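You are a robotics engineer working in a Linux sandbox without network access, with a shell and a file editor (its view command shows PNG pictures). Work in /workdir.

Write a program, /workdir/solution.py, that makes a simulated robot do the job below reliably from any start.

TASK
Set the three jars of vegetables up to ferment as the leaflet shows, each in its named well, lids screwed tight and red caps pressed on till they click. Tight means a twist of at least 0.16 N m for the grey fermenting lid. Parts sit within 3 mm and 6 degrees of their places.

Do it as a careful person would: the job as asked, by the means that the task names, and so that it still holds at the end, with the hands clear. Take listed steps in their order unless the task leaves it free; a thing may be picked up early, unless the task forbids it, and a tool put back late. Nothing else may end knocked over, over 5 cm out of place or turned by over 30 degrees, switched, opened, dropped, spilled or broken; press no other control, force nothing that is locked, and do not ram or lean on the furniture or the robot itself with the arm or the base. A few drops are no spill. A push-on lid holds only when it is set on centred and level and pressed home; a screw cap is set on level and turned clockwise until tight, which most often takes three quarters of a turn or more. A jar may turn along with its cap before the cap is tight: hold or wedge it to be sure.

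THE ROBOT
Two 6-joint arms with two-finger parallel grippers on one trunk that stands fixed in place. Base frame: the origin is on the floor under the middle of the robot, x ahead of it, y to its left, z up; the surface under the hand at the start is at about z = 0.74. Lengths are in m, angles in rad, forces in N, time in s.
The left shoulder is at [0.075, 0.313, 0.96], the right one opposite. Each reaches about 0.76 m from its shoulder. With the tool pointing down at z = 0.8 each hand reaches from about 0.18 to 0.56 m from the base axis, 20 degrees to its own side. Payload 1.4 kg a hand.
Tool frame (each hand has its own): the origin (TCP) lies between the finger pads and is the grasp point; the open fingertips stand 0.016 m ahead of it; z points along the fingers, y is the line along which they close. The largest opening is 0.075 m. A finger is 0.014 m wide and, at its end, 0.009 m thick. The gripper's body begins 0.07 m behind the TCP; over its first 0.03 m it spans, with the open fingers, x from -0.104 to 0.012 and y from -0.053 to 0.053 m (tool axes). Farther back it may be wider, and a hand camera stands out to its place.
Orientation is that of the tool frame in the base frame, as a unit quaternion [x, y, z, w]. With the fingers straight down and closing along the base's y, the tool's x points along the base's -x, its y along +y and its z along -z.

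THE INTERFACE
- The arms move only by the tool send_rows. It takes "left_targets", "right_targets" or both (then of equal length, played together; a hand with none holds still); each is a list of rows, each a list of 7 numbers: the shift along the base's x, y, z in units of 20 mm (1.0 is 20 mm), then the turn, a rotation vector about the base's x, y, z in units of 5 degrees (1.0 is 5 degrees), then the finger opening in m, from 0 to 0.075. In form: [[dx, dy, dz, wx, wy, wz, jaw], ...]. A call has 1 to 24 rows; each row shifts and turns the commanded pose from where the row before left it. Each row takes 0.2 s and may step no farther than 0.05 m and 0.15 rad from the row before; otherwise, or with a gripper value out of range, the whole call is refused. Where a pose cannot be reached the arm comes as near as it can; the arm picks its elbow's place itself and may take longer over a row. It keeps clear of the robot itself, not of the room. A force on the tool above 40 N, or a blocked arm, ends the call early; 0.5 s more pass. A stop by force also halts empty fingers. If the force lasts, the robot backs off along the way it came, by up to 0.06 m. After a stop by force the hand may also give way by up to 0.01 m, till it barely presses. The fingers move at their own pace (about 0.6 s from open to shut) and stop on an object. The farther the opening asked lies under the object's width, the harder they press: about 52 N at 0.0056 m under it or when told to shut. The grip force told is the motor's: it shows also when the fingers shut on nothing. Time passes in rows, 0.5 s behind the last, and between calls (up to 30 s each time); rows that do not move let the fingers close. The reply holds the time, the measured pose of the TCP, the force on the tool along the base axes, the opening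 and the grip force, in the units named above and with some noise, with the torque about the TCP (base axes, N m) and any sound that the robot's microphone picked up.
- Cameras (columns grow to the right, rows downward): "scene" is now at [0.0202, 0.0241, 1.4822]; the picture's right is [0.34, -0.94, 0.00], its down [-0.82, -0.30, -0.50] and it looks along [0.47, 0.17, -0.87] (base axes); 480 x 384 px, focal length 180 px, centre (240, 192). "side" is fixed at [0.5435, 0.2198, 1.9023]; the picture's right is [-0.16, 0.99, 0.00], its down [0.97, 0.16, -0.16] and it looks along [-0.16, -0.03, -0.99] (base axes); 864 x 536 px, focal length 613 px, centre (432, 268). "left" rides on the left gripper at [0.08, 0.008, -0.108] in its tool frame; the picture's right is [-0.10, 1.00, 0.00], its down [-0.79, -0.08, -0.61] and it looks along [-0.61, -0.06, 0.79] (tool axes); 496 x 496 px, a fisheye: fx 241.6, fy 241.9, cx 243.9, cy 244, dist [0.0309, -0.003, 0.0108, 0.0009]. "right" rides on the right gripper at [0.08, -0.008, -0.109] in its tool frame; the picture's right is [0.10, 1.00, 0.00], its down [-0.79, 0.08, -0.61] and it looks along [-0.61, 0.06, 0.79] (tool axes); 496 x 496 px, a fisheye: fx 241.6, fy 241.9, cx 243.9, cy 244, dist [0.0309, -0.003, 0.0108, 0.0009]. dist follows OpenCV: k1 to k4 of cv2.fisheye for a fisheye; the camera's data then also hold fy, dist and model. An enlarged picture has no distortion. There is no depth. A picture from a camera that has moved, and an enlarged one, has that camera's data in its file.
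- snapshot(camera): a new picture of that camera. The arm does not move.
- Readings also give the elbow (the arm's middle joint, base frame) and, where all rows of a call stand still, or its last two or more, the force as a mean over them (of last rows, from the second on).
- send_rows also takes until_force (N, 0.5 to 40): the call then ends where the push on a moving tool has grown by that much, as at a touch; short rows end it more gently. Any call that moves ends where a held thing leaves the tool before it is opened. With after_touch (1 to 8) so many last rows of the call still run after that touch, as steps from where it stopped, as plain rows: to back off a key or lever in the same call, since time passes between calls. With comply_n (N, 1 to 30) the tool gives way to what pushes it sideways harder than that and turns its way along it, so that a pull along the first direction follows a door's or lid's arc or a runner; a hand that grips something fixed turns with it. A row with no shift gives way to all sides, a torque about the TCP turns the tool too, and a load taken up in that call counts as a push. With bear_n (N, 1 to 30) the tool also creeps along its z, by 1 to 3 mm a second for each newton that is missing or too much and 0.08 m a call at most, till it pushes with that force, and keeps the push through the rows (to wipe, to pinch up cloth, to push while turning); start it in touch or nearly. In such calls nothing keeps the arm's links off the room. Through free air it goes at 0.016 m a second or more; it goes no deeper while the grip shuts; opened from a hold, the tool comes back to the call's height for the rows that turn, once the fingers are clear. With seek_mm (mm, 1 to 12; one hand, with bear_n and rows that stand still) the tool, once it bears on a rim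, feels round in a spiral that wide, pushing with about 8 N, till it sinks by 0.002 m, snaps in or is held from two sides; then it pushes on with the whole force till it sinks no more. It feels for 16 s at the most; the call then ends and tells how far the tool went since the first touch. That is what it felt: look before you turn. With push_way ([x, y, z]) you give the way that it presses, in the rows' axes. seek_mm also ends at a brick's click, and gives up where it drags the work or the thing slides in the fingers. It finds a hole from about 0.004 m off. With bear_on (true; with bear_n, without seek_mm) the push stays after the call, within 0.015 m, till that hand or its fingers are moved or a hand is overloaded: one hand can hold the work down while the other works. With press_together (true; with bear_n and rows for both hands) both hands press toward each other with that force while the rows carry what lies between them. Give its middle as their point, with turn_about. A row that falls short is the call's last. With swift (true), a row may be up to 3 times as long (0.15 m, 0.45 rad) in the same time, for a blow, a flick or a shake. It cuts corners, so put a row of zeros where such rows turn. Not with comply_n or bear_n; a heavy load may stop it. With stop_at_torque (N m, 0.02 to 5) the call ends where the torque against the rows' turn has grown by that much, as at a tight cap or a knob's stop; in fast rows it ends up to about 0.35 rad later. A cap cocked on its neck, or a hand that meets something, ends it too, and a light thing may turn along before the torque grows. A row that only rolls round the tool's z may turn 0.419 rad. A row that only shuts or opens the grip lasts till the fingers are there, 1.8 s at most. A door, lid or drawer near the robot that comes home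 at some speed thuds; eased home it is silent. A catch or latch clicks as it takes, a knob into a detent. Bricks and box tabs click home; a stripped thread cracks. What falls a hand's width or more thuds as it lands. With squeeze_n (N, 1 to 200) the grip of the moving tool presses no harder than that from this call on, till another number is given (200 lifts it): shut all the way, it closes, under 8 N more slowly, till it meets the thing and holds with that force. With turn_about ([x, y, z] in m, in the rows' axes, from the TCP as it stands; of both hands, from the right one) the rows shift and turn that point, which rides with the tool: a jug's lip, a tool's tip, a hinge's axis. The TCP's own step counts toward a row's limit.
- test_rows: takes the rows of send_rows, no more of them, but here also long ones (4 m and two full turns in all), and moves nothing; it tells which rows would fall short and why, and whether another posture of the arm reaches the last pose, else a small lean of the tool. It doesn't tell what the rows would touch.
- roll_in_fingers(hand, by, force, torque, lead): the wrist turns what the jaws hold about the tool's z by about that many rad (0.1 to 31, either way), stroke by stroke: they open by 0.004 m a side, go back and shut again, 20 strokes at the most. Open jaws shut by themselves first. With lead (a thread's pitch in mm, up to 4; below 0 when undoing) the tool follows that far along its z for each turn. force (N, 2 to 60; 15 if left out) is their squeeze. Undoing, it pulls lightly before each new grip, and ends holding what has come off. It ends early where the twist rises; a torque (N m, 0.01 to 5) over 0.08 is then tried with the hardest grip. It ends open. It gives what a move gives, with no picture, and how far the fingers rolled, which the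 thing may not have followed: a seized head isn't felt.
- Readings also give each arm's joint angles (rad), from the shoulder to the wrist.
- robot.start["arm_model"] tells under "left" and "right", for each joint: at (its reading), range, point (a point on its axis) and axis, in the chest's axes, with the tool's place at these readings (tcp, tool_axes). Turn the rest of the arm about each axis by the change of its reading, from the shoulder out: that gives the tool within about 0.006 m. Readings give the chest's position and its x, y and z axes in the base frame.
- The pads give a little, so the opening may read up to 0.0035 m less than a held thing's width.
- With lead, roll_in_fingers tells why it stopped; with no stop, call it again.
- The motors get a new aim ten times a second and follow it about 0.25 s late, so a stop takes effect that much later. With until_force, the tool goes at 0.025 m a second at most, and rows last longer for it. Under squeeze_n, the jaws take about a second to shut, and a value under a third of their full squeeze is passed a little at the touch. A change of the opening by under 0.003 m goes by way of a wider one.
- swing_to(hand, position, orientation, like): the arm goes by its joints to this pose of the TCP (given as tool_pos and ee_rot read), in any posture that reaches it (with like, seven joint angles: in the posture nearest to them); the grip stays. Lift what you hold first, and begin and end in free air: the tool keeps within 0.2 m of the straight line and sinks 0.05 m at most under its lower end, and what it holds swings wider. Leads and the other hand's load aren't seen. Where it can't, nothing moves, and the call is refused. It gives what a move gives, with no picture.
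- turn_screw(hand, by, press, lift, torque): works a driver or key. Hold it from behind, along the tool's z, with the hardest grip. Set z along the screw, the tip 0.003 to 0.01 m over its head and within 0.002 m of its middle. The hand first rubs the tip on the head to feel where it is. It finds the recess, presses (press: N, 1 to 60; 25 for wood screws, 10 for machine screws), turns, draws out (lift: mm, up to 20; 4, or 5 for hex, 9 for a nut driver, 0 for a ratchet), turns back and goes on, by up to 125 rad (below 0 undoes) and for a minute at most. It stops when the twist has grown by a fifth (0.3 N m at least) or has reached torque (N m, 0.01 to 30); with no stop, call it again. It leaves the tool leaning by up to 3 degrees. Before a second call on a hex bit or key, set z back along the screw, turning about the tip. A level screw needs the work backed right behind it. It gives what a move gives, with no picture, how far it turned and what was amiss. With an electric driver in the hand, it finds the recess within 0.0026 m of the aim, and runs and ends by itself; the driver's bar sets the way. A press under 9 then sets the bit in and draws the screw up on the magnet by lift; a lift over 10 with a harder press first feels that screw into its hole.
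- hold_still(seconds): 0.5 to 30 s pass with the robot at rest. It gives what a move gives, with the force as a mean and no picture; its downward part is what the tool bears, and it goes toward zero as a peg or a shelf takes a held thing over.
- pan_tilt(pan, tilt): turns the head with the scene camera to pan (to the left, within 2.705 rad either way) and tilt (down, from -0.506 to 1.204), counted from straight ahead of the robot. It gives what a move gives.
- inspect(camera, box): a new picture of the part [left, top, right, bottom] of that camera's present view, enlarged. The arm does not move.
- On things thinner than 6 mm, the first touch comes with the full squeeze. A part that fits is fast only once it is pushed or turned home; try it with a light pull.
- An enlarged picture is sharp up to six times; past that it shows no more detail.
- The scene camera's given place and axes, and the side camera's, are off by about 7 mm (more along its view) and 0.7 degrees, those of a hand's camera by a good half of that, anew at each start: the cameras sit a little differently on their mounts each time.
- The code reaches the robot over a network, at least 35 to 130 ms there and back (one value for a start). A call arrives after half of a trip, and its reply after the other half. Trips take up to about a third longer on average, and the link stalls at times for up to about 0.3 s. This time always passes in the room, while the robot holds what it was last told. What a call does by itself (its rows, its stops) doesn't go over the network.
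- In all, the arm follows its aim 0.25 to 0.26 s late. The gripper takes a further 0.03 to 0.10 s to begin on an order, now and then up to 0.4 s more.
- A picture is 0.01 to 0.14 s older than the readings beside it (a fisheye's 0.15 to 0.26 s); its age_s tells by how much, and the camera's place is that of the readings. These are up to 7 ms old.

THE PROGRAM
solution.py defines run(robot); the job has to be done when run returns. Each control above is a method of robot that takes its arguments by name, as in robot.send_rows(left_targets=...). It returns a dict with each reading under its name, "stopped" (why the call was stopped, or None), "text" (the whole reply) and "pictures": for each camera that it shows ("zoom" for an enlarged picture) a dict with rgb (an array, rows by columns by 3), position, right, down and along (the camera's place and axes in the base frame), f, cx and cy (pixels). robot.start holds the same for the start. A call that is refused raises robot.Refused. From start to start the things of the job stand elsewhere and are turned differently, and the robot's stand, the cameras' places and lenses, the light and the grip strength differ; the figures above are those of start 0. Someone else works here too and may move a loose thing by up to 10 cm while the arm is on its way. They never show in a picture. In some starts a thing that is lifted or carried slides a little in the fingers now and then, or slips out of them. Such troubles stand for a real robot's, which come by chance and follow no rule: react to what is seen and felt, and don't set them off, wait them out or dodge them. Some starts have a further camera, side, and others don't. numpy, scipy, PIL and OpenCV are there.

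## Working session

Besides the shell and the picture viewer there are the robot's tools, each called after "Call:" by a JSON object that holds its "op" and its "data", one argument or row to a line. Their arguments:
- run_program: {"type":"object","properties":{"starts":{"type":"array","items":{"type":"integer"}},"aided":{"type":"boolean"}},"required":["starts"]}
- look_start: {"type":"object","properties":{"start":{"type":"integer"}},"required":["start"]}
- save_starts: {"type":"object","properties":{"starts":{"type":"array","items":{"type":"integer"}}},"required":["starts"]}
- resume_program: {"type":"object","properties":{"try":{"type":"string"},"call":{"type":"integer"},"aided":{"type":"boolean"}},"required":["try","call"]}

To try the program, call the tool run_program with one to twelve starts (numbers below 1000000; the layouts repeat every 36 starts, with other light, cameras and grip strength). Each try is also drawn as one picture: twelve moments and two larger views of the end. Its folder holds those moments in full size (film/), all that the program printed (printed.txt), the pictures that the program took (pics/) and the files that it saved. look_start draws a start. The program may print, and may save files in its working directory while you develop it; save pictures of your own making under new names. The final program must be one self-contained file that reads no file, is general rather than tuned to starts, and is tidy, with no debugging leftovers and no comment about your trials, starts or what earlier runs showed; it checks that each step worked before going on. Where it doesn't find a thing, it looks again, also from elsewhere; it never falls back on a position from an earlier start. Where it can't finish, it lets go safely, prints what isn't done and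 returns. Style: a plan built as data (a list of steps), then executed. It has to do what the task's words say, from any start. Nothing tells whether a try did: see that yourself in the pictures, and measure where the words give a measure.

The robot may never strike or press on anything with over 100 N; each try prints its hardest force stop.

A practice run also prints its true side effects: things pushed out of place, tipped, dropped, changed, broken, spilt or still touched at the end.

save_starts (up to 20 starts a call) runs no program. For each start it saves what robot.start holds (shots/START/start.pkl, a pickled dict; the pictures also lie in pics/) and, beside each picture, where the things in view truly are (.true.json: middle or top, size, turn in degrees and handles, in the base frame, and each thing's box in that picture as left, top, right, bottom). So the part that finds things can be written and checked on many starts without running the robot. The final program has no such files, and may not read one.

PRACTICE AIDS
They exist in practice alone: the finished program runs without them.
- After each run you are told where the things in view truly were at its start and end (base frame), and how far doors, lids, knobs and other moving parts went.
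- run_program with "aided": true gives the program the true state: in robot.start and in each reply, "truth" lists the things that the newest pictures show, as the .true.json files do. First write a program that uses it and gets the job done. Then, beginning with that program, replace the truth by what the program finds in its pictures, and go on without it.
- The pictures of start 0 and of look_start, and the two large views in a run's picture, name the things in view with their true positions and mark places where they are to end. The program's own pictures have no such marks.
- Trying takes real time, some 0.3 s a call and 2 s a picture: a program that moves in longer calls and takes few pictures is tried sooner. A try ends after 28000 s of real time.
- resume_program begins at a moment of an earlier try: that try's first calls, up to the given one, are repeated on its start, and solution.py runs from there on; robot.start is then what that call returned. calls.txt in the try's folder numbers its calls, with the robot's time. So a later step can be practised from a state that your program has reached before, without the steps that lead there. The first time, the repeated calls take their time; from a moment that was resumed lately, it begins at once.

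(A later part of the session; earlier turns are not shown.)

Call:
{"op": "run_program", "data": {
  "starts": [1,2,4,5,6,8,9,12,15,10],
  "aided": true
}}

```text
start 1: the program crashed; ended at 0 s after 0 calls; force stops 0; side effects: none; picture: runs/022_start1/film.png
truly, at the start (base frame, m): fermenting jar stand middle [0.37, 0.265, 0.754], turned -90.0 degrees; kraut jar middle [0.449, 0.627, 0.792], turned 95.0 degrees; stoneware weight middle [0.424, 0.702, 0.755], turned -159.0 degrees; clear airlock middle [0.657, -0.016, 0.774], turned -82.0 degrees; yellow airlock float middle [0.49, 0.318, 0.755], turned 17.0 degrees; beet jar middle [0.383, 0.525, 0.792], turned 171.0 degrees; stoneware weight middle [0.291, 0.534, 0.755], turned 131.0 degrees; clear airlock middle [0.4, -0.2, 0.774], turned 3.0 degrees; yellow airlock float middle [0.468, -0.134, 0.755], turned -5.0 degrees; carrot jar middle [0.539, 0.713, 0.792], turned 138.0 degrees; stoneware weight middle [0.348, 0.642, 0.755], turned -25.0 degrees; clear airlock middle [0.342, -0.116, 0.774], turned 47.0 degrees; yellow airlock float middle [0.566, -0.199, 0.755], turned 170.0 degrees; grey fermenting lid middle [0.492, 0.444, 0.754], turned 9.0 degrees; red airlock cap middle [0.469, 0.251, 0.746], turned -18.0 degrees; grey fermenting lid middle [0.601, 0.603, 0.754], turned -46.0 degrees
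truly, at the end (base frame, m): fermenting jar stand middle [0.37, 0.265, 0.754], turned -90.0 degrees; kraut jar middle [0.449, 0.627, 0.792], turned 95.0 degrees; stoneware weight middle [0.424, 0.702, 0.755], turned -159.0 degrees; clear airlock middle [0.657, -0.016, 0.774], turned -82.0 degrees; yellow airlock float middle [0.49, 0.318, 0.755], turned 17.0 degrees; beet jar middle [0.383, 0.525, 0.792], turned 171.0 degrees; stoneware weight middle [0.291, 0.534, 0.755], turned 131.0 degrees; clear airlock middle [0.4, -0.2, 0.774], turned 3.0 degrees; yellow airlock float middle [0.468, -0.134, 0.755], turned -5.0 degrees; carrot jar middle [0.539, 0.713, 0.792], turned 138.0 degrees; stoneware weight middle [0.348, 0.642, 0.755], turned -25.0 degrees; clear airlock middle [0.342, -0.116, 0.774], turned 47.0 degrees; yellow airlock float middle [0.566, -0.199, 0.755], turned 170.0 degrees; grey fermenting lid middle [0.492, 0.444, 0.754], turned 9.0 degrees; red airlock cap middle [0.469, 0.251, 0.746], turned -18.0 degrees; grey fermenting lid middle [0.601, 0.603, 0.754], turned -46.0 degrees
a,**k:log('PRINT',*a)
                                                     ~~~^^^^^^^^^^^^
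  File "solution.py", line 2143, in log
    def log(*a): print(*a,file=LOG)
                 ~~~~~^^^^^^^^^^^^^
  File "solution.py", line 2272, in <lambda>
    import builtins;globals()['print']=lambda *a,**k:log('PRINT',*a)
                                                     ~~~^^^^^^^^^^^^
  File "solution.py", line 2143, in log
    def log(*a): print(*a,file=LOG)
                 ~~~~~^^^^^^^^^^^^^
  File "solution.py", line 2272, in <lambda>
    import builtins;globals()['print']=lambda *a,**k:log('PRINT',*a)
                                                     ~~~^^^^^^^^^^^^
  File "solution.py", line 2143, in log
    def log(*a): print(*a,file=LOG)
                 ~~~~~^^^^^^^^^^^^^
  File "solution.py", line 2272, in <lambda>
    import builtins;globals()['print']=lambda *a,**k:log('PRINT',*a)
                                                     ~~~^^^^^^^^^^^^
  File "solution.py", line 2143, in log
    def log(*a): print(*a,file=LOG)
                 ~~~~~^^^^^^^^^^^^^
  File "solution.py", line 2272, in <lambda>
    import builtins;globals()['print']=lambda *a,**k:log('PRINT',*a)
                                                     ~~~^^^^^^^^^^^^
  File "solution.py", line 2143, in log
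    def log(*a): print(*a,file=LOG)
                 ~~~~~^^^^^^^^^^^^^
  File "solution.py", line 2272, in <lambda>
    import builtins;globals()['print']=lambda *a,**k:log('PRINT',*a)
                                                     ~~~^^^^^^^^^^^^
  File "solution.py", line 2143, in log
    def log(*a): print(*a,file=LOG)
                 ~~~~~^^^^^^^^^^^^^
  File "solution.py", line 2272, in <lambda>
    import builtins;globals()['print']=lambda *a,**k:log('PRINT',*a)
                                                     ~~~^^^^^^^^^^^^
  File "solution.py", line 2143, in log
    def log(*a): print(*a,file=LOG)
                 ~~~~~^^^^^^^^^^^^^
  File "solution.py", line 2272, in <lambda>
    import builtins;globals()['print']=lambda *a,**k:log('PRINT',*a)
                                                     ~~~^^^^^^^^^^^^
  File "solution.py", line 2143, in log
    def log(*a): print(*a,file=LOG)
                 ~~~~~^^^^^^^^^^^^^
  File "solution.py", line 2272, in <lambda>
    import builtins;globals()['print']=lambda *a,**k:log('PRINT',*a)
                                                     ~~~^^^^^^^^^^^^
RecursionError: maximum recursion depth exceeded

start 2: the program crashed; ended at 0 s after 0 calls; force stops 0; side effects: none; picture: runs/022_start2/film.png
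truly, at the start (base frame, m): fermenting jar stand middle [0.317, 0.197, 0.754], turned -92.0 degrees; kraut jar middle [0.445, 0.501, 0.792], turned -134.0 degrees; stoneware weight middle [0.418, 0.619, 0.755], turned -17.0 degrees; clear airlock middle [0.561, -0.223, 0.774], turned 111.0 degrees; yellow airlock float middle [0.234, 0.207, 0.755], turned -167.0 degrees; beet jar middle [0.533, 0.493, 0.792], turned -176.0 degrees; stoneware weight middle [0.64, 0.567, 0.755], turned 136.0 degrees; clear airlock middle [0.327, -0.274, 0.774], turned 175.0 degrees; yellow airlock float middle [0.409, -0.004, 0.755], turned 115.0 degrees; carrot jar middle [0.257, 0.587, 0.792], turned 81.0 degrees; stoneware weight middle [0.337, 0.424, 0.755], turned 76.0 degrees; clear airlock middle [0.27, -0.191, 0.774], turned -90.0 degrees; yellow airlock float middle [0.26, 0.012, 0.755], turned 112.0 degrees; grey fermenting lid middle [0.449, 0.281, 0.754], turned -73.0 degrees; red airlock cap middle [0.307, -0.063, 0.746], turned -65.0 degrees; grey fermenting lid middle [0.426, 0.195, 0.754], turned 85.0 degrees
truly, at the end (base frame, m): fermenting jar stand middle [0.317, 0.197, 0.754], turned -92.0 degrees; kraut jar middle [0.445, 0.501, 0.792], turned -134.0 degrees; stoneware weight middle [0.418, 0.619, 0.755], turned -17.0 degrees; clear airlock middle [0.561, -0.223, 0.774], turned 111.0 degrees; yellow airlock float middle [0.234, 0.207, 0.755], turned -167.0 degrees; beet jar middle [0.533, 0.493, 0.792], turned -176.0 degrees; stoneware weight middle [0.64, 0.567, 0.755], turned 136.0 degrees; clear airlock middle [0.327, -0.274, 0.774], turned 175.0 degrees; yellow airlock float middle [0.409, -0.004, 0.755], turned 115.0 degrees; carrot jar middle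 [0.257, 0.587, 0.792], turned 81.0 degrees; stoneware weight middle [0.337, 0.424, 0.755], turned 76.0 degrees; clear airlock middle [0.27, -0.191, 0.774], turned -90.0 degrees; yellow airlock float middle [0.26, 0.012, 0.755], turned 112.0 degrees; grey fermenting lid middle [0.449, 0.281, 0.754], turned -73.0 degrees; red airlock cap middle [0.307, -0.063, 0.746], turned -65.0 degrees; grey fermenting lid middle [0.426, 0.195, 0.754], turned 85.0 degrees
a,**k:log('PRINT',*a)
                                                     ~~~^^^^^^^^^^^^
  File "solution.py", line 2143, in log
    def log(*a): print(*a,file=LOG)
                 ~~~~~^^^^^^^^^^^^^
  File "solution.py", line 2272, in <lambda>
    import builtins;globals()['print']=lambda *a,**k:log('PRINT',*a)
                                                     ~~~^^^^^^^^^^^^
  File "solution.py", line 2143, in log
    def log(*a): print(*a,file=LOG)
                 ~~~~~^^^^^^^^^^^^^
  File "solution.py", line 2272, in <lambda>
    import builtins;globals()['print']=lambda *a,**k:log('PRINT',*a)
                                                     ~~~^^^^^^^^^^^^
  File "solution.py", line 2143, in log
    def log(*a): print(*a,file=LOG)
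                 ~~~~~^^^^^^^^^^^^^
  File "solution.py", line 2272, in <lambda>
    import builtins;globals()['print']=lambda *a,**k:log('PRINT',*a)
                                                     ~~~^^^^^^^^^^^^
  File "solution.py", line 2143, in log
    def log(*a): print(*a,file=LOG)
                 ~~~~~^^^^^^^^^^^^^
  File "solution.py", line 2272, in <lambda>
    import builtins;globals()['print']=lambda *a,**k:log('PRINT',*a)
                                                     ~~~^^^^^^^^^^^^
  File "solution.py", line 2143, in log
    def log(*a): print(*a,file=LOG)
                 ~~~~~^^^^^^^^^^^^^
  File "solution.py", line 2272, in <lambda>
    import builtins;globals()['print']=lambda *a,**k:log('PRINT',*a)
                                                     ~~~^^^^^^^^^^^^
  File "solution.py", line 2143, in log
    def log(*a): print(*a,file=LOG)
                 ~~~~~^^^^^^^^^^^^^
  File "solution.py", line 2272, in <lambda>
    import builtins;globals()['print']=lambda *a,**k:log('PRINT',*a)
                                                     ~~~^^^^^^^^^^^^
  File "solution.py", line 2143, in log
    def log(*a): print(*a,file=LOG)
                 ~~~~~^^^^^^^^^^^^^
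  File "solution.py", line 2272, in <lambda>
    import builtins;globals()['print']=lambda *a,**k:log('PRINT',*a)
                                                     ~~~^^^^^^^^^^^^
  File "solution.py", line 2143, in log
    def log(*a): print(*a,file=LOG)
                 ~~~~~^^^^^^^^^^^^^
  File "solution.py", line 2272, in <lambda>
    import builtins;globals()['print']=lambda *a,**k:log('PRINT',*a)
                                                     ~~~^^^^^^^^^^^^
RecursionError: maximum recursion depth exceeded

start 4: the program crashed; ended at 0 s after 0 calls; force stops 0; side effects: none; picture: runs/022_start4/film.png
truly, at the start (base frame, m): fermenting jar stand middle [0.37, 0.165, 0.754], turned -90.0 degrees; kraut jar middle [0.462, 0.512, 0.792], turned 173.0 degrees; stoneware weight middle [0.372, 0.364, 0.755], turned 78.0 degrees; clear airlock middle [0.529, 0.026, 0.774], turned -43.0 degrees; yellow airlock float middle [0.302, -0.2, 0.755], turned -74.0 degrees; beet jar middle [0.476, 0.401, 0.792], turned 146.0 degrees; stoneware weight middle [0.278, 0.228, 0.755], turned 104.0 degrees; clear airlock middle [0.7, -0.105, 0.774], turned 41.0 degrees; yellow airlock float middle [0.386, -0.285, 0.755], turned -20.0 degrees; carrot jar middle [0.384, 0.607, 0.792], turned 141.0 degrees; stoneware weight middle [0.358, 0.465, 0.755], turned -120.0 degrees; clear airlock middle [0.628, -0.128, 0.774], turned 144.0 degrees; yellow airlock float middle [0.465, -0.188, 0.755], turned 137.0 degrees; grey fermenting lid middle [0.588, 0.46, 0.754], turned -177.0 degrees; red airlock cap middle [0.356, -0.048, 0.746], turned -8.0 degrees; grey fermenting lid middle [0.473, 0.141, 0.754], turned -109.0 degrees
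truly, at the end (base frame, m): fermenting jar stand middle [0.37, 0.165, 0.754], turned -90.0 degrees; kraut jar middle [0.462, 0.512, 0.792], turned 173.0 degrees; stoneware weight middle [0.372, 0.364, 0.755], turned 78.0 degrees; clear airlock middle [0.529, 0.026, 0.774], turned -43.0 degrees; yellow airlock float middle [0.302, -0.2, 0.755], turned -74.0 degrees; beet jar middle [0.476, 0.401, 0.792], turned 146.0 degrees; stoneware weight middle [0.278, 0.228, 0.755], turned 104.0 degrees; clear airlock middle [0.7, -0.105, 0.774], turned 41.0 degrees; yellow airlock float middle [0.386, -0.285, 0.755], turned -20.0 degrees; carrot jar middle [0.384, 0.607, 0.792], turned 141.0 degrees; stoneware weight middle [0.358, 0.465, 0.755], turned -120.0 degrees; clear airlock middle [0.628, -0.128, 0.774], turned 144.0 degrees; yellow airlock float middle [0.465, -0.188, 0.755], turned 137.0 degrees; grey fermenting lid middle [0.588, 0.46, 0.754], turned -177.0 degrees; red airlock cap middle [0.356, -0.048, 0.746], turned -8.0 degrees; grey fermenting lid middle [0.473, 0.141, 0.754], turned -109.0 degrees
a,**k:log('PRINT',*a)
                                                     ~~~^^^^^^^^^^^^
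  File "solution.py", line 2143, in log
    def log(*a): print(*a,file=LOG)
                 ~~~~~^^^^^^^^^^^^^
  File "solution.py", line 2272, in <lambda>
    import builtins;globals()['print']=lambda *a,**k:log('PRINT',*a)
                                                     ~~~^^^^^^^^^^^^
  File "solution.py", line 2143, in log
    def log(*a): print(*a,file=LOG)
                 ~~~~~^^^^^^^^^^^^^
  File "solution.py", line 2272, in <lambda>
    import builtins;globals()['print']=lambda *a,**k:log('PRINT',*a)
                                                     ~~~^^^^^^^^^^^^
  File "solution.py", line 2143, in log
    def log(*a): print(*a,file=LOG)
                 ~~~~~^^^^^^^^^^^^^
  File "solution.py", line 2272, in <lambda>
    import builtins;globals()['print']=lambda *a,**k:log('PRINT',*a)
                                                     ~~~^^^^^^^^^^^^
  File "solution.py", line 2143, in log
    def log(*a): print(*a,file=LOG)
                 ~~~~~^^^^^^^^^^^^^
  File "solution.py", line 2272, in <lambda>
    import builtins;globals()['print']=lambda *a,**k:log('PRINT',*a)
                                                     ~~~^^^^^^^^^^^^
  File "solution.py", line 2143, in log
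    def log(*a): print(*a,file=LOG)
                 ~~~~~^^^^^^^^^^^^^
  File "solution.py", line 2272, in <lambda>
    import builtins;globals()['print']=lambda *a,**k:log('PRINT',*a)
                                                     ~~~^^^^^^^^^^^^
  File "solution.py", line 2143, in log
    def log(*a): print(*a,file=LOG)
                 ~~~~~^^^^^^^^^^^^^
  File "solution.py", line 2272, in <lambda>
    import builtins;globals()['print']=lambda *a,**k:log('PRINT',*a)
                                                     ~~~^^^^^^^^^^^^
  File "solution.py", line 2143, in log
    def log(*a): print(*a,file=LOG)
                 ~~~~~^^^^^^^^^^^^^
  File "solution.py", line 2272, in <lambda>
    import builtins;globals()['print']=lambda *a,**k:log('PRINT',*a)
                                                     ~~~^^^^^^^^^^^^
  File "solution.py", line 2143, in log
    def log(*a): print(*a,file=LOG)
                 ~~~~~^^^^^^^^^^^^^
  File "solution.py", line 2272, in <lambda>
    import builtins;globals()['print']=lambda *a,**k:log('PRINT',*a)
                                                     ~~~^^^^^^^^^^^^
RecursionError: maximum recursion depth exceeded

start 5: the program crashed; ended at 0 s after 0 calls; force stops 0; side effects: none; picture: runs/022_start5/film.png
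truly, at the start (base frame, m): fermenting jar stand middle [0.359, 0.192, 0.754], turned -89.0 degrees; kraut jar middle [0.3, 0.587, 0.792], turned 154.0 degrees; stoneware weight middle [0.293, 0.463, 0.755], turned 65.0 degrees; clear airlock middle [0.395, -0.081, 0.757], turned -98.0 degrees; yellow airlock float middle [0.388, -0.121, 0.755], turned 95.0 degrees; beet jar middle [0.53, 0.641, 0.792], turned 72.0 degrees; stoneware weight middle [0.371, 0.685, 0.755], turned -158.0 degrees; clear airlock middle [0.407, -0.272, 0.774], turned 39.0 degrees; yellow airlock float middle [0.248, -0.121, 0.755], turned 175.0 degrees; carrot jar middle [0.412, 0.533, 0.792], turned 104.0 degrees; stoneware weight middle [0.292, 0.388, 0.755], turned -153.0 degrees; clear airlock middle [0.311, -0.171, 0.774], turned -158.0 degrees; yellow airlock float middle [0.517, -0.267, 0.755], turned 55.0 degrees; grey fermenting lid middle [0.413, 0.41, 0.754], turned -54.0 degrees; red airlock cap middle [0.262, 0.056, 0.746], turned -11.0 degrees; grey fermenting lid middle [0.479, 0.192, 0.754], turned 34.0 degrees
truly, at the end (base frame, m): fermenting jar stand middle [0.359, 0.192, 0.754], turned -89.0 degrees; kraut jar middle [0.3, 0.587, 0.792], turned 154.0 degrees; stoneware weight middle [0.293, 0.463, 0.755], turned 65.0 degrees; clear airlock middle [0.395, -0.081, 0.757], turned -98.0 degrees; yellow airlock float middle [0.388, -0.121, 0.755], turned 95.0 degrees; beet jar middle [0.53, 0.641, 0.792], turned 72.0 degrees; stoneware weight middle [0.371, 0.685, 0.755], turned -158.0 degrees; clear airlock middle [0.407, -0.272, 0.774], turned 39.0 degrees; yellow airlock float middle [0.248, -0.121, 0.755], turned 175.0 degrees; carrot jar middle [0.412,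 0.533, 0.792], turned 104.0 degrees; stoneware weight middle [0.292, 0.388, 0.755], turned -153.0 degrees; clear airlock middle [0.311, -0.171, 0.774], turned -158.0 degrees; yellow airlock float middle [0.517, -0.267, 0.755], turned 55.0 degrees; grey fermenting lid middle [0.413, 0.41, 0.754], turned -54.0 degrees; red airlock cap middle [0.262, 0.056, 0.746], turned -11.0 degrees; grey fermenting lid middle [0.479, 0.192, 0.754], turned 34.0 degrees
a,**k:log('PRINT',*a)
                                                     ~~~^^^^^^^^^^^^
  File "solution.py", line 2143, in log
    def log(*a): print(*a,file=LOG)
                 ~~~~~^^^^^^^^^^^^^
  File "solution.py", line 2272, in <lambda>
    import builtins;globals()['print']=lambda *a,**k:log('PRINT',*a)
                                                     ~~~^^^^^^^^^^^^
  File "solution.py", line 2143, in log
    def log(*a): print(*a,file=LOG)
                 ~~~~~^^^^^^^^^^^^^
  File "solution.py", line 2272, in <lambda>
    import builtins;globals()['print']=lambda *a,**k:log('PRINT',*a)
                                                     ~~~^^^^^^^^^^^^
  File "solution.py", line 2143, in log
    def log(*a): print(*a,file=LOG)
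                 ~~~~~^^^^^^^^^^^^^
  File "solution.py", line 2272, in <lambda>
    import builtins;globals()['print']=lambda *a,**k:log('PRINT',*a)
                                                     ~~~^^^^^^^^^^^^
  File "solution.py", line 2143, in log
    def log(*a): print(*a,file=LOG)
                 ~~~~~^^^^^^^^^^^^^
  File "solution.py", line 2272, in <lambda>
    import builtins;globals()['print']=lambda *a,**k:log('PRINT',*a)
                                                     ~~~^^^^^^^^^^^^
  File "solution.py", line 2143, in log
    def log(*a): print(*a,file=LOG)
                 ~~~~~^^^^^^^^^^^^^
  File "solution.py", line 2272, in <lambda>
    import builtins;globals()['print']=lambda *a,**k:log('PRINT',*a)
                                                     ~~~^^^^^^^^^^^^
  File "solution.py", line 2143, in log
    def log(*a): print(*a,file=LOG)
                 ~~~~~^^^^^^^^^^^^^
  File "solution.py", line 2272, in <lambda>
    import builtins;globals()['print']=lambda *a,**k:log('PRINT',*a)
                                                     ~~~^^^^^^^^^^^^
  File "solution.py", line 2143, in log
    def log(*a): print(*a,file=LOG)
                 ~~~~~^^^^^^^^^^^^^
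  File "solution.py", line 2272, in <lambda>
    import builtins;globals()['print']=lambda *a,**k:log('PRINT',*a)
                                                     ~~~^^^^^^^^^^^^
  File "solution.py", line 2143, in log
    def log(*a): print(*a,file=LOG)
                 ~~~~~^^^^^^^^^^^^^
  File "solution.py", line 2272, in <lambda>
    import builtins;globals()['print']=lambda *a,**k:log('PRINT',*a)
                                                     ~~~^^^^^^^^^^^^
RecursionError: maximum recursion depth exceeded

start 6: the program crashed; ended at 0 s after 0 calls; force stops 0; side effects: none; picture: runs/022_start6/film.png
truly, at the start (base frame, m): fermenting jar stand middle [0.442, 0.196, 0.754], turned -85.0 degrees; kraut jar middle [0.42, 0.572, 0.792], turned 98.0 degrees; stoneware weight middle [0.567, 0.438, 0.755], turned 56.0 degrees; clear airlock middle [0.407, -0.016, 0.774], turned 74.0 degrees; yellow airlock float middle [0.661, -0.096, 0.755], turned -124.0 degrees; beet jar middle [0.42, 0.444, 0.792], turned -113.0 degrees; stoneware weight middle [0.647, 0.553, 0.755], turned -56.0 degrees; clear airlock middle [0.474, -0.171, 0.774], turned 66.0 degrees; yellow airlock float middle [0.367, -0.213, 0.755], turned 136.0 degrees; carrot jar middle [0.531, 0.541, 0.792], turned 34.0 degrees; stoneware weight middle [0.333, 0.628, 0.755], turned -96.0 degrees; clear airlock middle [0.49, 0.002, 0.774], turned 8.0 degrees; yellow airlock float middle [0.404, -0.161, 0.755], turned 1.0 degrees; grey fermenting lid middle [0.575, 0.322, 0.754], turned -68.0 degrees; red airlock cap middle [0.31, 0.136, 0.746], turned -46.0 degrees; grey fermenting lid middle [0.58, 0.161, 0.754], turned 19.0 degrees
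truly, at the end (base frame, m): fermenting jar stand middle [0.442, 0.196, 0.754], turned -85.0 degrees; kraut jar middle [0.42, 0.572, 0.792], turned 98.0 degrees; stoneware weight middle [0.567, 0.438, 0.755], turned 56.0 degrees; clear airlock middle [0.407, -0.016, 0.774], turned 74.0 degrees; yellow airlock float middle [0.661, -0.096, 0.755], turned -124.0 degrees; beet jar middle [0.42, 0.444, 0.792], turned -113.0 degrees; stoneware weight middle [0.647, 0.553, 0.755], turned -56.0 degrees; clear airlock middle [0.474, -0.171, 0.774], turned 66.0 degrees; yellow airlock float middle [0.367, -0.213, 0.755], turned 136.0 degrees; carrot jar middle [0.531, 0.541, 0.792], turned 34.0 degrees; stoneware weight middle [0.333, 0.628, 0.755], turned -96.0 degrees; clear airlock middle [0.49, 0.002, 0.774], turned 8.0 degrees; yellow airlock float middle [0.404, -0.161, 0.755], turned 1.0 degrees; grey fermenting lid middle [0.575, 0.322, 0.754], turned -68.0 degrees; red airlock cap middle [0.31, 0.136, 0.746], turned -46.0 degrees; grey fermenting lid middle [0.58, 0.161, 0.754], turned 19.0 degrees
a,**k:log('PRINT',*a)
                                                     ~~~^^^^^^^^^^^^
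  File "solution.py", line 2143, in log
    def log(*a): print(*a,file=LOG)
                 ~~~~~^^^^^^^^^^^^^
  File "solution.py", line 2272, in <lambda>
    import builtins;globals()['print']=lambda *a,**k:log('PRINT',*a)
                                                     ~~~^^^^^^^^^^^^
  File "solution.py", line 2143, in log
    def log(*a): print(*a,file=LOG)
                 ~~~~~^^^^^^^^^^^^^
  File "solution.py", line 2272, in <lambda>
    import builtins;globals()['print']=lambda *a,**k:log('PRINT',*a)
                                                     ~~~^^^^^^^^^^^^
  File "solution.py", line 2143, in log
    def log(*a): print(*a,file=LOG)
                 ~~~~~^^^^^^^^^^^^^
  File "solution.py", line 2272, in <lambda>
    import builtins;globals()['print']=lambda *a,**k:log('PRINT',*a)
                                                     ~~~^^^^^^^^^^^^
  File "solution.py", line 2143, in log
    def log(*a): print(*a,file=LOG)
                 ~~~~~^^^^^^^^^^^^^
  File "solution.py", line 2272, in <lambda>
    import builtins;globals()['print']=lambda *a,**k:log('PRINT',*a)
                                                     ~~~^^^^^^^^^^^^
  File "solution.py", line 2143, in log
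    def log(*a): print(*a,file=LOG)
                 ~~~~~^^^^^^^^^^^^^
  File "solution.py", line 2272, in <lambda>
    import builtins;globals()['print']=lambda *a,**k:log('PRINT',*a)
                                                     ~~~^^^^^^^^^^^^
  File "solution.py", line 2143, in log
    def log(*a): print(*a,file=LOG)
                 ~~~~~^^^^^^^^^^^^^
  File "solution.py", line 2272, in <lambda>
    import builtins;globals()['print']=lambda *a,**k:log('PRINT',*a)
                                                     ~~~^^^^^^^^^^^^
  File "solution.py", line 2143, in log
    def log(*a): print(*a,file=LOG)
                 ~~~~~^^^^^^^^^^^^^
  File "solution.py", line 2272, in <lambda>
    import builtins;globals()['print']=lambda *a,**k:log('PRINT',*a)
                                                     ~~~^^^^^^^^^^^^
  File "solution.py", line 2143, in log
    def log(*a): print(*a,file=LOG)
                 ~~~~~^^^^^^^^^^^^^
  File "solution.py", line 2272, in <lambda>
    import builtins;globals()['print']=lambda *a,**k:log('PRINT',*a)
                                                     ~~~^^^^^^^^^^^^
RecursionError: maximum recursion depth exceeded

start 8: the program crashed; ended at 0 s after 0 calls; force stops 0; side effects: none; picture: runs/022_start8/film.png
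truly, at the start (base frame, m): fermenting jar stand middle [0.313, 0.157, 0.754], turned 88.0 degrees; kraut jar middle [0.389, 0.633, 0.792], turned -68.0 degrees; stoneware weight middle [0.284, 0.37, 0.755], turned 26.0 degrees; clear airlock middle [0.641, -0.174, 0.774], turned 20.0 degrees; yellow airlock float middle [0.341, -0.04, 0.755], turned -59.0 degrees; beet jar middle [0.563, 0.501, 0.792], turned -60.0 degrees; stoneware weight middle [0.495, 0.332, 0.755], turned 83.0 degrees; clear airlock middle [0.483, 0.138, 0.774], turned 165.0 degrees; yellow airlock float middle [0.384, -0.258, 0.755], turned -166.0 degrees; carrot jar middle [0.362, 0.426, 0.792], turned -90.0 degrees; stoneware weight middle [0.472, 0.495, 0.755], turned 44.0 degrees; clear airlock middle [0.566, -0.293, 0.774], turned -158.0 degrees; yellow airlock float middle [0.31, -0.366, 0.755], turned -9.0 degrees; grey fermenting lid middle [0.447, 0.233, 0.754], turned -142.0 degrees; red airlock cap middle [0.481, 0.015, 0.746], turned 79.0 degrees; grey fermenting lid middle [0.342, -0.147, 0.754], turned 67.0 degrees
truly, at the end (base frame, m): fermenting jar stand middle [0.313, 0.157, 0.754], turned 88.0 degrees; kraut jar middle [0.389, 0.633, 0.792], turned -68.0 degrees; stoneware weight middle [0.284, 0.37, 0.755], turned 26.0 degrees; clear airlock middle [0.641, -0.174, 0.774], turned 20.0 degrees; yellow airlock float middle [0.341, -0.04, 0.755], turned -59.0 degrees; beet jar middle [0.563, 0.501, 0.792], turned -60.0 degrees; stoneware weight middle [0.495, 0.332, 0.755], turned 83.0 degrees; clear airlock middle [0.483, 0.138, 0.774], turned 165.0 degrees; yellow airlock float middle [0.384, -0.258, 0.755], turned -166.0 degrees; carrot jar middle [0.362, 0.426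, 0.792], turned -90.0 degrees; stoneware weight middle [0.472, 0.495, 0.755], turned 44.0 degrees; clear airlock middle [0.566, -0.293, 0.774], turned -158.0 degrees; yellow airlock float middle [0.31, -0.366, 0.755], turned -9.0 degrees; grey fermenting lid middle [0.447, 0.233, 0.754], turned -142.0 degrees; red airlock cap middle [0.481, 0.015, 0.746], turned 79.0 degrees; grey fermenting lid middle [0.342, -0.147, 0.754], turned 67.0 degrees
a,**k:log('PRINT',*a)
                                                     ~~~^^^^^^^^^^^^
  File "solution.py", line 2143, in log
    def log(*a): print(*a,file=LOG)
                 ~~~~~^^^^^^^^^^^^^
  File "solution.py", line 2272, in <lambda>
    import builtins;globals()['print']=lambda *a,**k:log('PRINT',*a)
                                                     ~~~^^^^^^^^^^^^
  File "solution.py", line 2143, in log
    def log(*a): print(*a,file=LOG)
                 ~~~~~^^^^^^^^^^^^^
  File "solution.py", line 2272, in <lambda>
    import builtins;globals()['print']=lambda *a,**k:log('PRINT',*a)
                                                     ~~~^^^^^^^^^^^^
  File "solution.py", line 2143, in log
    def log(*a): print(*a,file=LOG)
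                 ~~~~~^^^^^^^^^^^^^
  File "solution.py", line 2272, in <lambda>
    import builtins;globals()['print']=lambda *a,**k:log('PRINT',*a)
                                                     ~~~^^^^^^^^^^^^
  File "solution.py", line 2143, in log
    def log(*a): print(*a,file=LOG)
                 ~~~~~^^^^^^^^^^^^^
  File "solution.py", line 2272, in <lambda>
    import builtins;globals()['print']=lambda *a,**k:log('PRINT',*a)
                                                     ~~~^^^^^^^^^^^^
  File "solution.py", line 2143, in log
    def log(*a): print(*a,file=LOG)
                 ~~~~~^^^^^^^^^^^^^
  File "solution.py", line 2272, in <lambda>
    import builtins;globals()['print']=lambda *a,**k:log('PRINT',*a)
                                                     ~~~^^^^^^^^^^^^
  File "solution.py", line 2143, in log
    def log(*a): print(*a,file=LOG)
                 ~~~~~^^^^^^^^^^^^^
  File "solution.py", line 2272, in <lambda>
    import builtins;globals()['print']=lambda *a,**k:log('PRINT',*a)
                                                     ~~~^^^^^^^^^^^^
  File "solution.py", line 2143, in log
    def log(*a): print(*a,file=LOG)
                 ~~~~~^^^^^^^^^^^^^
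  File "solution.py", line 2272, in <lambda>
    import builtins;globals()['print']=lambda *a,**k:log('PRINT',*a)
                                                     ~~~^^^^^^^^^^^^
  File "solution.py", line 2143, in log
    def log(*a): print(*a,file=LOG)
                 ~~~~~^^^^^^^^^^^^^
  File "solution.py", line 2272, in <lambda>
    import builtins;globals()['print']=lambda *a,**k:log('PRINT',*a)
                                                     ~~~^^^^^^^^^^^^
RecursionError: maximum recursion depth exceeded

start 9: the program crashed; ended at 0 s after 0 calls; force stops 0; side effects: none; picture: runs/022_start9/film.png
truly, at the start (base frame, m): fermenting jar stand middle [0.482, 0.117, 0.754], turned -89.0 degrees; kraut jar middle [0.748, 0.387, 0.792], turned 84.0 degrees; stoneware weight middle [0.388, 0.282, 0.755], turned 90.0 degrees; clear airlock middle [0.607, 0.147, 0.774], turned -28.0 degrees; yellow airlock float middle [0.576, 0.096, 0.755], turned 84.0 degrees; beet jar middle [0.536, 0.366, 0.792], turned -84.0 degrees; stoneware weight middle [0.579, 0.275, 0.755], turned -59.0 degrees; clear airlock middle [0.797, -0.182, 0.774], turned -80.0 degrees; yellow airlock float middle [0.527, -0.22, 0.755], turned 117.0 degrees; carrot jar middle [0.632, 0.375, 0.792], turned 86.0 degrees; stoneware weight middle [0.419, 0.592, 0.755], turned -129.0 degrees; clear airlock middle [0.578, -0.399, 0.774], turned 151.0 degrees; yellow airlock float middle [0.392, -0.327, 0.755], turned 135.0 degrees; grey fermenting lid middle [0.518, 0.586, 0.754], turned 103.0 degrees; red airlock cap middle [0.733, -0.185, 0.746], turned 105.0 degrees; grey fermenting lid middle [0.476, -0.14, 0.754], turned -14.0 degrees
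truly, at the end (base frame, m): fermenting jar stand middle [0.482, 0.117, 0.754], turned -89.0 degrees; kraut jar middle [0.748, 0.387, 0.792], turned 84.0 degrees; stoneware weight middle [0.388, 0.282, 0.755], turned 90.0 degrees; clear airlock middle [0.607, 0.147, 0.774], turned -28.0 degrees; yellow airlock float middle [0.576, 0.096, 0.755], turned 84.0 degrees; beet jar middle [0.536, 0.366, 0.792], turned -84.0 degrees; stoneware weight middle [0.579, 0.275, 0.755], turned -59.0 degrees; clear airlock middle [0.797, -0.182, 0.774], turned -80.0 degrees; yellow airlock float middle [0.527, -0.22, 0.755], turned 117.0 degrees; carrot jar middle [0.632, 0.375, 0.792], turned 86.0 degrees; stoneware weight middle [0.419, 0.592, 0.755], turned -129.0 degrees; clear airlock middle [0.578, -0.399, 0.774], turned 151.0 degrees; yellow airlock float middle [0.392, -0.327, 0.755], turned 135.0 degrees; grey fermenting lid middle [0.518, 0.586, 0.754], turned 103.0 degrees; red airlock cap middle [0.733, -0.185, 0.746], turned 105.0 degrees; grey fermenting lid middle [0.476, -0.14, 0.754], turned -14.0 degrees
a,**k:log('PRINT',*a)
                                                     ~~~^^^^^^^^^^^^
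  File "solution.py", line 2143, in log
    def log(*a): print(*a,file=LOG)
                 ~~~~~^^^^^^^^^^^^^
  File "solution.py", line 2272, in <lambda>
    import builtins;globals()['print']=lambda *a,**k:log('PRINT',*a)
                                                     ~~~^^^^^^^^^^^^
  File "solution.py", line 2143, in log
    def log(*a): print(*a,file=LOG)
                 ~~~~~^^^^^^^^^^^^^
  File "solution.py", line 2272, in <lambda>
    import builtins;globals()['print']=lambda *a,**k:log('PRINT',*a)
                                                     ~~~^^^^^^^^^^^^
  File "solution.py", line 2143, in log
    def log(*a): print(*a,file=LOG)
                 ~~~~~^^^^^^^^^^^^^
  File "solution.py", line 2272, in <lambda>
    import builtins;globals()['print']=lambda *a,**k:log('PRINT',*a)
                                                     ~~~^^^^^^^^^^^^
  File "solution.py", line 2143, in log
    def log(*a): print(*a,file=LOG)
                 ~~~~~^^^^^^^^^^^^^
  File "solution.py", line 2272, in <lambda>
    import builtins;globals()['print']=lambda *a,**k:log('PRINT',*a)
                                                     ~~~^^^^^^^^^^^^
  File "solution.py", line 2143, in log
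    def log(*a): print(*a,file=LOG)
                 ~~~~~^^^^^^^^^^^^^
  File "solution.py", line 2272, in <lambda>
    import builtins;globals()['print']=lambda *a,**k:log('PRINT',*a)
                                                     ~~~^^^^^^^^^^^^
  File "solution.py", line 2143, in log
    def log(*a): print(*a,file=LOG)
                 ~~~~~^^^^^^^^^^^^^
  File "solution.py", line 2272, in <lambda>
    import builtins;globals()['print']=lambda *a,**k:log('PRINT',*a)
                                                     ~~~^^^^^^^^^^^^
  File "solution.py", line 2143, in log
    def log(*a): print(*a,file=LOG)
                 ~~~~~^^^^^^^^^^^^^
  File "solution.py", line 2272, in <lambda>
    import builtins;globals()['print']=lambda *a,**k:log('PRINT',*a)
                                                     ~~~^^^^^^^^^^^^
  File "solution.py", line 2143, in log
    def log(*a): print(*a,file=LOG)
                 ~~~~~^^^^^^^^^^^^^
  File "solution.py", line 2272, in <lambda>
    import builtins;globals()['print']=lambda *a,**k:log('PRINT',*a)
                                                     ~~~^^^^^^^^^^^^
RecursionError: maximum recursion depth exceeded

start 12: the program crashed; ended at 0 s after 0 calls; force stops 0; side effects: none; picture: runs/022_start12/film.png
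truly, at the start (base frame, m): fermenting jar stand middle [0.397, 0.183, 0.754], turned -69.0 degrees; kraut jar middle [0.678, 0.562, 0.792], turned 103.0 degrees; stoneware weight middle [0.433, 0.447, 0.755], turned -96.0 degrees; clear airlock middle [0.569, -0.011, 0.774], turned 93.0 degrees; yellow airlock float middle [0.347, -0.284, 0.755], turned -101.0 degrees; beet jar middle [0.505, 0.44, 0.792], turned -99.0 degrees; stoneware weight middle [0.487, 0.622, 0.755], turned -82.0 degrees; clear airlock middle [0.378, -0.128, 0.774], turned -175.0 degrees; yellow airlock float middle [0.558, 0.098, 0.755], turned -65.0 degrees; carrot jar middle [0.593, 0.394, 0.792], turned 1.0 degrees; stoneware weight middle [0.417, 0.382, 0.755], turned -176.0 degrees; clear airlock middle [0.44, -0.113, 0.774], turned 75.0 degrees; yellow airlock float middle [0.426, -0.236, 0.755], turned 113.0 degrees; grey fermenting lid middle [0.415, 0.541, 0.754], turned -113.0 degrees; red airlock cap middle [0.579, 0.197, 0.746], turned -160.0 degrees; grey fermenting lid middle [0.783, 0.373, 0.754], turned 28.0 degrees
truly, at the end (base frame, m): fermenting jar stand middle [0.397, 0.183, 0.754], turned -69.0 degrees; kraut jar middle [0.678, 0.562, 0.792], turned 103.0 degrees; stoneware weight middle [0.433, 0.447, 0.755], turned -96.0 degrees; clear airlock middle [0.569, -0.011, 0.774], turned 93.0 degrees; yellow airlock float middle [0.347, -0.284, 0.755], turned -101.0 degrees; beet jar middle [0.505, 0.44, 0.792], turned -99.0 degrees; stoneware weight middle [0.487, 0.622, 0.755], turned -82.0 degrees; clear airlock middle [0.378, -0.128, 0.774], turned -175.0 degrees; yellow airlock float middle [0.558, 0.098, 0.755], turned -65.0 degrees; carrot jar middle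 [0.593, 0.394, 0.792], turned 1.0 degrees; stoneware weight middle [0.417, 0.382, 0.755], turned -176.0 degrees; clear airlock middle [0.44, -0.113, 0.774], turned 75.0 degrees; yellow airlock float middle [0.426, -0.236, 0.755], turned 113.0 degrees; grey fermenting lid middle [0.415, 0.541, 0.754], turned -113.0 degrees; red airlock cap middle [0.579, 0.197, 0.746], turned -160.0 degrees; grey fermenting lid middle [0.783, 0.373, 0.754], turned 28.0 degrees
a,**k:log('PRINT',*a)
                                                     ~~~^^^^^^^^^^^^
  File "solution.py", line 2143, in log
    def log(*a): print(*a,file=LOG)
                 ~~~~~^^^^^^^^^^^^^
  File "solution.py", line 2272, in <lambda>
    import builtins;globals()['print']=lambda *a,**k:log('PRINT',*a)
                                                     ~~~^^^^^^^^^^^^
  File "solution.py", line 2143, in log
    def log(*a): print(*a,file=LOG)
                 ~~~~~^^^^^^^^^^^^^
  File "solution.py", line 2272, in <lambda>
    import builtins;globals()['print']=lambda *a,**k:log('PRINT',*a)
                                                     ~~~^^^^^^^^^^^^
  File "solution.py", line 2143, in log
    def log(*a): print(*a,file=LOG)
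                 ~~~~~^^^^^^^^^^^^^
  File "solution.py", line 2272, in <lambda>
    import builtins;globals()['print']=lambda *a,**k:log('PRINT',*a)
                                                     ~~~^^^^^^^^^^^^
  File "solution.py", line 2143, in log
    def log(*a): print(*a,file=LOG)
                 ~~~~~^^^^^^^^^^^^^
  File "solution.py", line 2272, in <lambda>
    import builtins;globals()['print']=lambda *a,**k:log('PRINT',*a)
                                                     ~~~^^^^^^^^^^^^
  File "solution.py", line 2143, in log
    def log(*a): print(*a,file=LOG)
                 ~~~~~^^^^^^^^^^^^^
  File "solution.py", line 2272, in <lambda>
    import builtins;globals()['print']=lambda *a,**k:log('PRINT',*a)
                                                     ~~~^^^^^^^^^^^^
  File "solution.py", line 2143, in log
    def log(*a): print(*a,file=LOG)
                 ~~~~~^^^^^^^^^^^^^
  File "solution.py", line 2272, in <lambda>
    import builtins;globals()['print']=lambda *a,**k:log('PRINT',*a)
                                                     ~~~^^^^^^^^^^^^
  File "solution.py", line 2143, in log
    def log(*a): print(*a,file=LOG)
                 ~~~~~^^^^^^^^^^^^^
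  File "solution.py", line 2272, in <lambda>
    import builtins;globals()['print']=lambda *a,**k:log('PRINT',*a)
                                                     ~~~^^^^^^^^^^^^
  File "solution.py", line 2143, in log
    def log(*a): print(*a,file=LOG)
                 ~~~~~^^^^^^^^^^^^^
  File "solution.py", line 2272, in <lambda>
    import builtins;globals()['print']=lambda *a,**k:log('PRINT',*a)
                                                     ~~~^^^^^^^^^^^^
RecursionError: maximum recursion depth exceeded

start 15: the program crashed; ended at 0 s after 0 calls; force stops 0; side effects: none; picture: runs/022_start15/film.png
truly, at the start (base frame, m): fermenting jar stand middle [0.424, 0.257, 0.754], turned -92.0 degrees; kraut jar middle [0.416, 0.545, 0.792], turned -159.0 degrees; stoneware weight middle [0.41, 0.467, 0.755], turned -93.0 degrees; clear airlock middle [0.697, -0.043, 0.774], turned -133.0 degrees; yellow airlock float middle [0.585, -0.177, 0.755], turned -121.0 degrees; beet jar middle [0.576, 0.465, 0.792], turned 150.0 degrees; stoneware weight middle [0.492, 0.527, 0.755], turned -2.0 degrees; clear airlock middle [0.713, -0.17, 0.774], turned -147.0 degrees; yellow airlock float middle [0.639, -0.129, 0.755], turned 24.0 degrees; carrot jar middle [0.763, 0.562, 0.792], turned -21.0 degrees; stoneware weight middle [0.452, 0.669, 0.755], turned -156.0 degrees; clear airlock middle [0.353, -0.008, 0.774], turned -138.0 degrees; yellow airlock float middle [0.398, 0.056, 0.755], turned -171.0 degrees; grey fermenting lid middle [0.557, 0.353, 0.754], turned -20.0 degrees; red airlock cap middle [0.33, 0.242, 0.746], turned 73.0 degrees; grey fermenting lid middle [0.53, 0.181, 0.754], turned -153.0 degrees
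truly, at the end (base frame, m): fermenting jar stand middle [0.424, 0.257, 0.754], turned -92.0 degrees; kraut jar middle [0.416, 0.545, 0.792], turned -159.0 degrees; stoneware weight middle [0.41, 0.467, 0.755], turned -93.0 degrees; clear airlock middle [0.697, -0.043, 0.774], turned -133.0 degrees; yellow airlock float middle [0.585, -0.177, 0.755], turned -121.0 degrees; beet jar middle [0.576, 0.465, 0.792], turned 150.0 degrees; stoneware weight middle [0.492, 0.527, 0.755], turned -2.0 degrees; clear airlock middle [0.713, -0.17, 0.774], turned -147.0 degrees; yellow airlock float middle [0.639, -0.129, 0.755], turned 24.0 degrees; carrot jar middle [0.763, 0.562, 0.792], turned -21.0 degrees; stoneware weight middle [0.452, 0.669, 0.755], turned -156.0 degrees; clear airlock middle [0.353, -0.008, 0.774], turned -138.0 degrees; yellow airlock float middle [0.398, 0.056, 0.755], turned -171.0 degrees; grey fermenting lid middle [0.557, 0.353, 0.754], turned -20.0 degrees; red airlock cap middle [0.33, 0.242, 0.746], turned 73.0 degrees; grey fermenting lid middle [0.53, 0.181, 0.754], turned -153.0 degrees
a,**k:log('PRINT',*a)
                                                     ~~~^^^^^^^^^^^^
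  File "solution.py", line 2143, in log
    def log(*a): print(*a,file=LOG)
                 ~~~~~^^^^^^^^^^^^^
  File "solution.py", line 2272, in <lambda>
    import builtins;globals()['print']=lambda *a,**k:log('PRINT',*a)
                                                     ~~~^^^^^^^^^^^^
  File "solution.py", line 2143, in log
    def log(*a): print(*a,file=LOG)
                 ~~~~~^^^^^^^^^^^^^
  File "solution.py", line 2272, in <lambda>
    import builtins;globals()['print']=lambda *a,**k:log('PRINT',*a)
                                                     ~~~^^^^^^^^^^^^
  File "solution.py", line 2143, in log
    def log(*a): print(*a,file=LOG)
                 ~~~~~^^^^^^^^^^^^^
  File "solution.py", line 2272, in <lambda>
    import builtins;globals()['print']=lambda *a,**k:log('PRINT',*a)
                                                     ~~~^^^^^^^^^^^^
  File "solution.py", line 2143, in log
    def log(*a): print(*a,file=LOG)
                 ~~~~~^^^^^^^^^^^^^
  File "solution.py", line 2272, in <lambda>
    import builtins;globals()['print']=lambda *a,**k:log('PRINT',*a)
                                                     ~~~^^^^^^^^^^^^
  File "solution.py", line 2143, in log
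    def log(*a): print(*a,file=LOG)
                 ~~~~~^^^^^^^^^^^^^
  File "solution.py", line 2272, in <lambda>
    import builtins;globals()['print']=lambda *a,**k:log('PRINT',*a)
                                                     ~~~^^^^^^^^^^^^
  File "solution.py", line 2143, in log
    def log(*a): print(*a,file=LOG)
                 ~~~~~^^^^^^^^^^^^^
  File "solution.py", line 2272, in <lambda>
    import builtins;globals()['print']=lambda *a,**k:log('PRINT',*a)
                                                     ~~~^^^^^^^^^^^^
  File "solution.py", line 2143, in log
    def log(*a): print(*a,file=LOG)
                 ~~~~~^^^^^^^^^^^^^
  File "solution.py", line 2272, in <lambda>
    import builtins;globals()['print']=lambda *a,**k:log('PRINT',*a)
                                                     ~~~^^^^^^^^^^^^
  File "solution.py", line 2143, in log
    def log(*a): print(*a,file=LOG)
                 ~~~~~^^^^^^^^^^^^^
  File "solution.py", line 2272, in <lambda>
    import builtins;globals()['print']=lambda *a,**k:log('PRINT',*a)
                                                     ~~~^^^^^^^^^^^^
RecursionError: maximum recursion depth exceeded

start 10: the program crashed; ended at 0 s after 0 calls; force stops 0; side effects: none; picture: runs/022_start10/film.png
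truly, at the start (base frame, m): fermenting jar stand middle [0.315, 0.06, 0.754], turned -93.0 degrees; kraut jar middle [0.479, 0.512, 0.792], turned -91.0 degrees; stoneware weight middle [0.428, 0.154, 0.755], turned -101.0 degrees; clear airlock middle [0.687, -0.229, 0.774], turned 174.0 degrees; yellow airlock float middle [0.272, -0.236, 0.755], turned 50.0 degrees; beet jar middle [0.352, 0.339, 0.792], turned -38.0 degrees; stoneware weight middle [0.308, 0.258, 0.755], turned 7.0 degrees; clear airlock middle [0.321, -0.297, 0.774], turned 79.0 degrees; yellow airlock float middle [0.463, -0.084, 0.755], turned -90.0 degrees; carrot jar middle [0.516, 0.354, 0.792], turned -90.0 degrees; stoneware weight middle [0.369, 0.466, 0.755], turned -56.0 degrees; clear airlock middle [0.317, -0.415, 0.774], turned -125.0 degrees; yellow airlock float middle [0.474, -0.377, 0.755], turned 82.0 degrees; grey fermenting lid middle [0.484, 0.253, 0.754], turned 165.0 degrees; red airlock cap middle [0.387, -0.301, 0.746], turned 32.0 degrees; grey fermenting lid middle [0.434, -0.002, 0.754], turned -6.0 degrees
truly, at the end (base frame, m): fermenting jar stand middle [0.315, 0.06, 0.754], turned -93.0 degrees; kraut jar middle [0.479, 0.512, 0.792], turned -91.0 degrees; stoneware weight middle [0.428, 0.154, 0.755], turned -101.0 degrees; clear airlock middle [0.687, -0.229, 0.774], turned 174.0 degrees; yellow airlock float middle [0.272, -0.236, 0.755], turned 50.0 degrees; beet jar middle [0.352, 0.339, 0.792], turned -38.0 degrees; stoneware weight middle [0.308, 0.258, 0.755], turned 7.0 degrees; clear airlock middle [0.321, -0.297, 0.774], turned 79.0 degrees; yellow airlock float middle [0.463, -0.084, 0.755], turned -90.0 degrees; carrot jar middle [0.516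, 0.354, 0.792], turned -90.0 degrees; stoneware weight middle [0.369, 0.466, 0.755], turned -56.0 degrees; clear airlock middle [0.317, -0.415, 0.774], turned -125.0 degrees; yellow airlock float middle [0.474, -0.377, 0.755], turned 82.0 degrees; grey fermenting lid middle [0.484, 0.253, 0.754], turned 165.0 degrees; red airlock cap middle [0.387, -0.301, 0.746], turned 32.0 degrees; grey fermenting lid middle [0.434, -0.002, 0.754], turned -6.0 degrees
a,**k:log('PRINT',*a)
                                                     ~~~^^^^^^^^^^^^
  File "solution.py", line 2143, in log
    def log(*a): print(*a,file=LOG)
                 ~~~~~^^^^^^^^^^^^^
  File "solution.py", line 2272, in <lambda>
    import builtins;globals()['print']=lambda *a,**k:log('PRINT',*a)
                                                     ~~~^^^^^^^^^^^^
  File "solution.py", line 2143, in log
    def log(*a): print(*a,file=LOG)
                 ~~~~~^^^^^^^^^^^^^
  File "solution.py", line 2272, in <lambda>
    import builtins;globals()['print']=lambda *a,**k:log('PRINT',*a)
                                                     ~~~^^^^^^^^^^^^
  File "solution.py", line 2143, in log
    def log(*a): print(*a,file=LOG)
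                 ~~~~~^^^^^^^^^^^^^
  File "solution.py", line 2272, in <lambda>
    import builtins;globals()['print']=lambda *a,**k:log('PRINT',*a)
                                                     ~~~^^^^^^^^^^^^
  File "solution.py", line 2143, in log
    def log(*a): print(*a,file=LOG)
                 ~~~~~^^^^^^^^^^^^^
  File "solution.py", line 2272, in <lambda>
    import builtins;globals()['print']=lambda *a,**k:log('PRINT',*a)
                                                     ~~~^^^^^^^^^^^^
  File "solution.py", line 2143, in log
    def log(*a): print(*a,file=LOG)
                 ~~~~~^^^^^^^^^^^^^
  File "solution.py", line 2272, in <lambda>
    import builtins;globals()['print']=lambda *a,**k:log('PRINT',*a)
                                                     ~~~^^^^^^^^^^^^
  File "solution.py", line 2143, in log
    def log(*a): print(*a,file=LOG)
                 ~~~~~^^^^^^^^^^^^^
  File "solution.py", line 2272, in <lambda>
    import builtins;globals()['print']=lambda *a,**k:log('PRINT',*a)
                                                     ~~~^^^^^^^^^^^^
  File "solution.py", line 2143, in log
    def log(*a): print(*a,file=LOG)
                 ~~~~~^^^^^^^^^^^^^
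  File "solution.py", line 2272, in <lambda>
    import builtins;globals()['print']=lambda *a,**k:log('PRINT',*a)
                                                     ~~~^^^^^^^^^^^^
  File "solution.py", line 2143, in log
    def log(*a): print(*a,file=LOG)
                 ~~~~~^^^^^^^^^^^^^
  File "solution.py", line 2272, in <lambda>
    import builtins;globals()['print']=lambda *a,**k:log('PRINT',*a)
                                                     ~~~^^^^^^^^^^^^
RecursionError: maximum recursion depth exceeded
```

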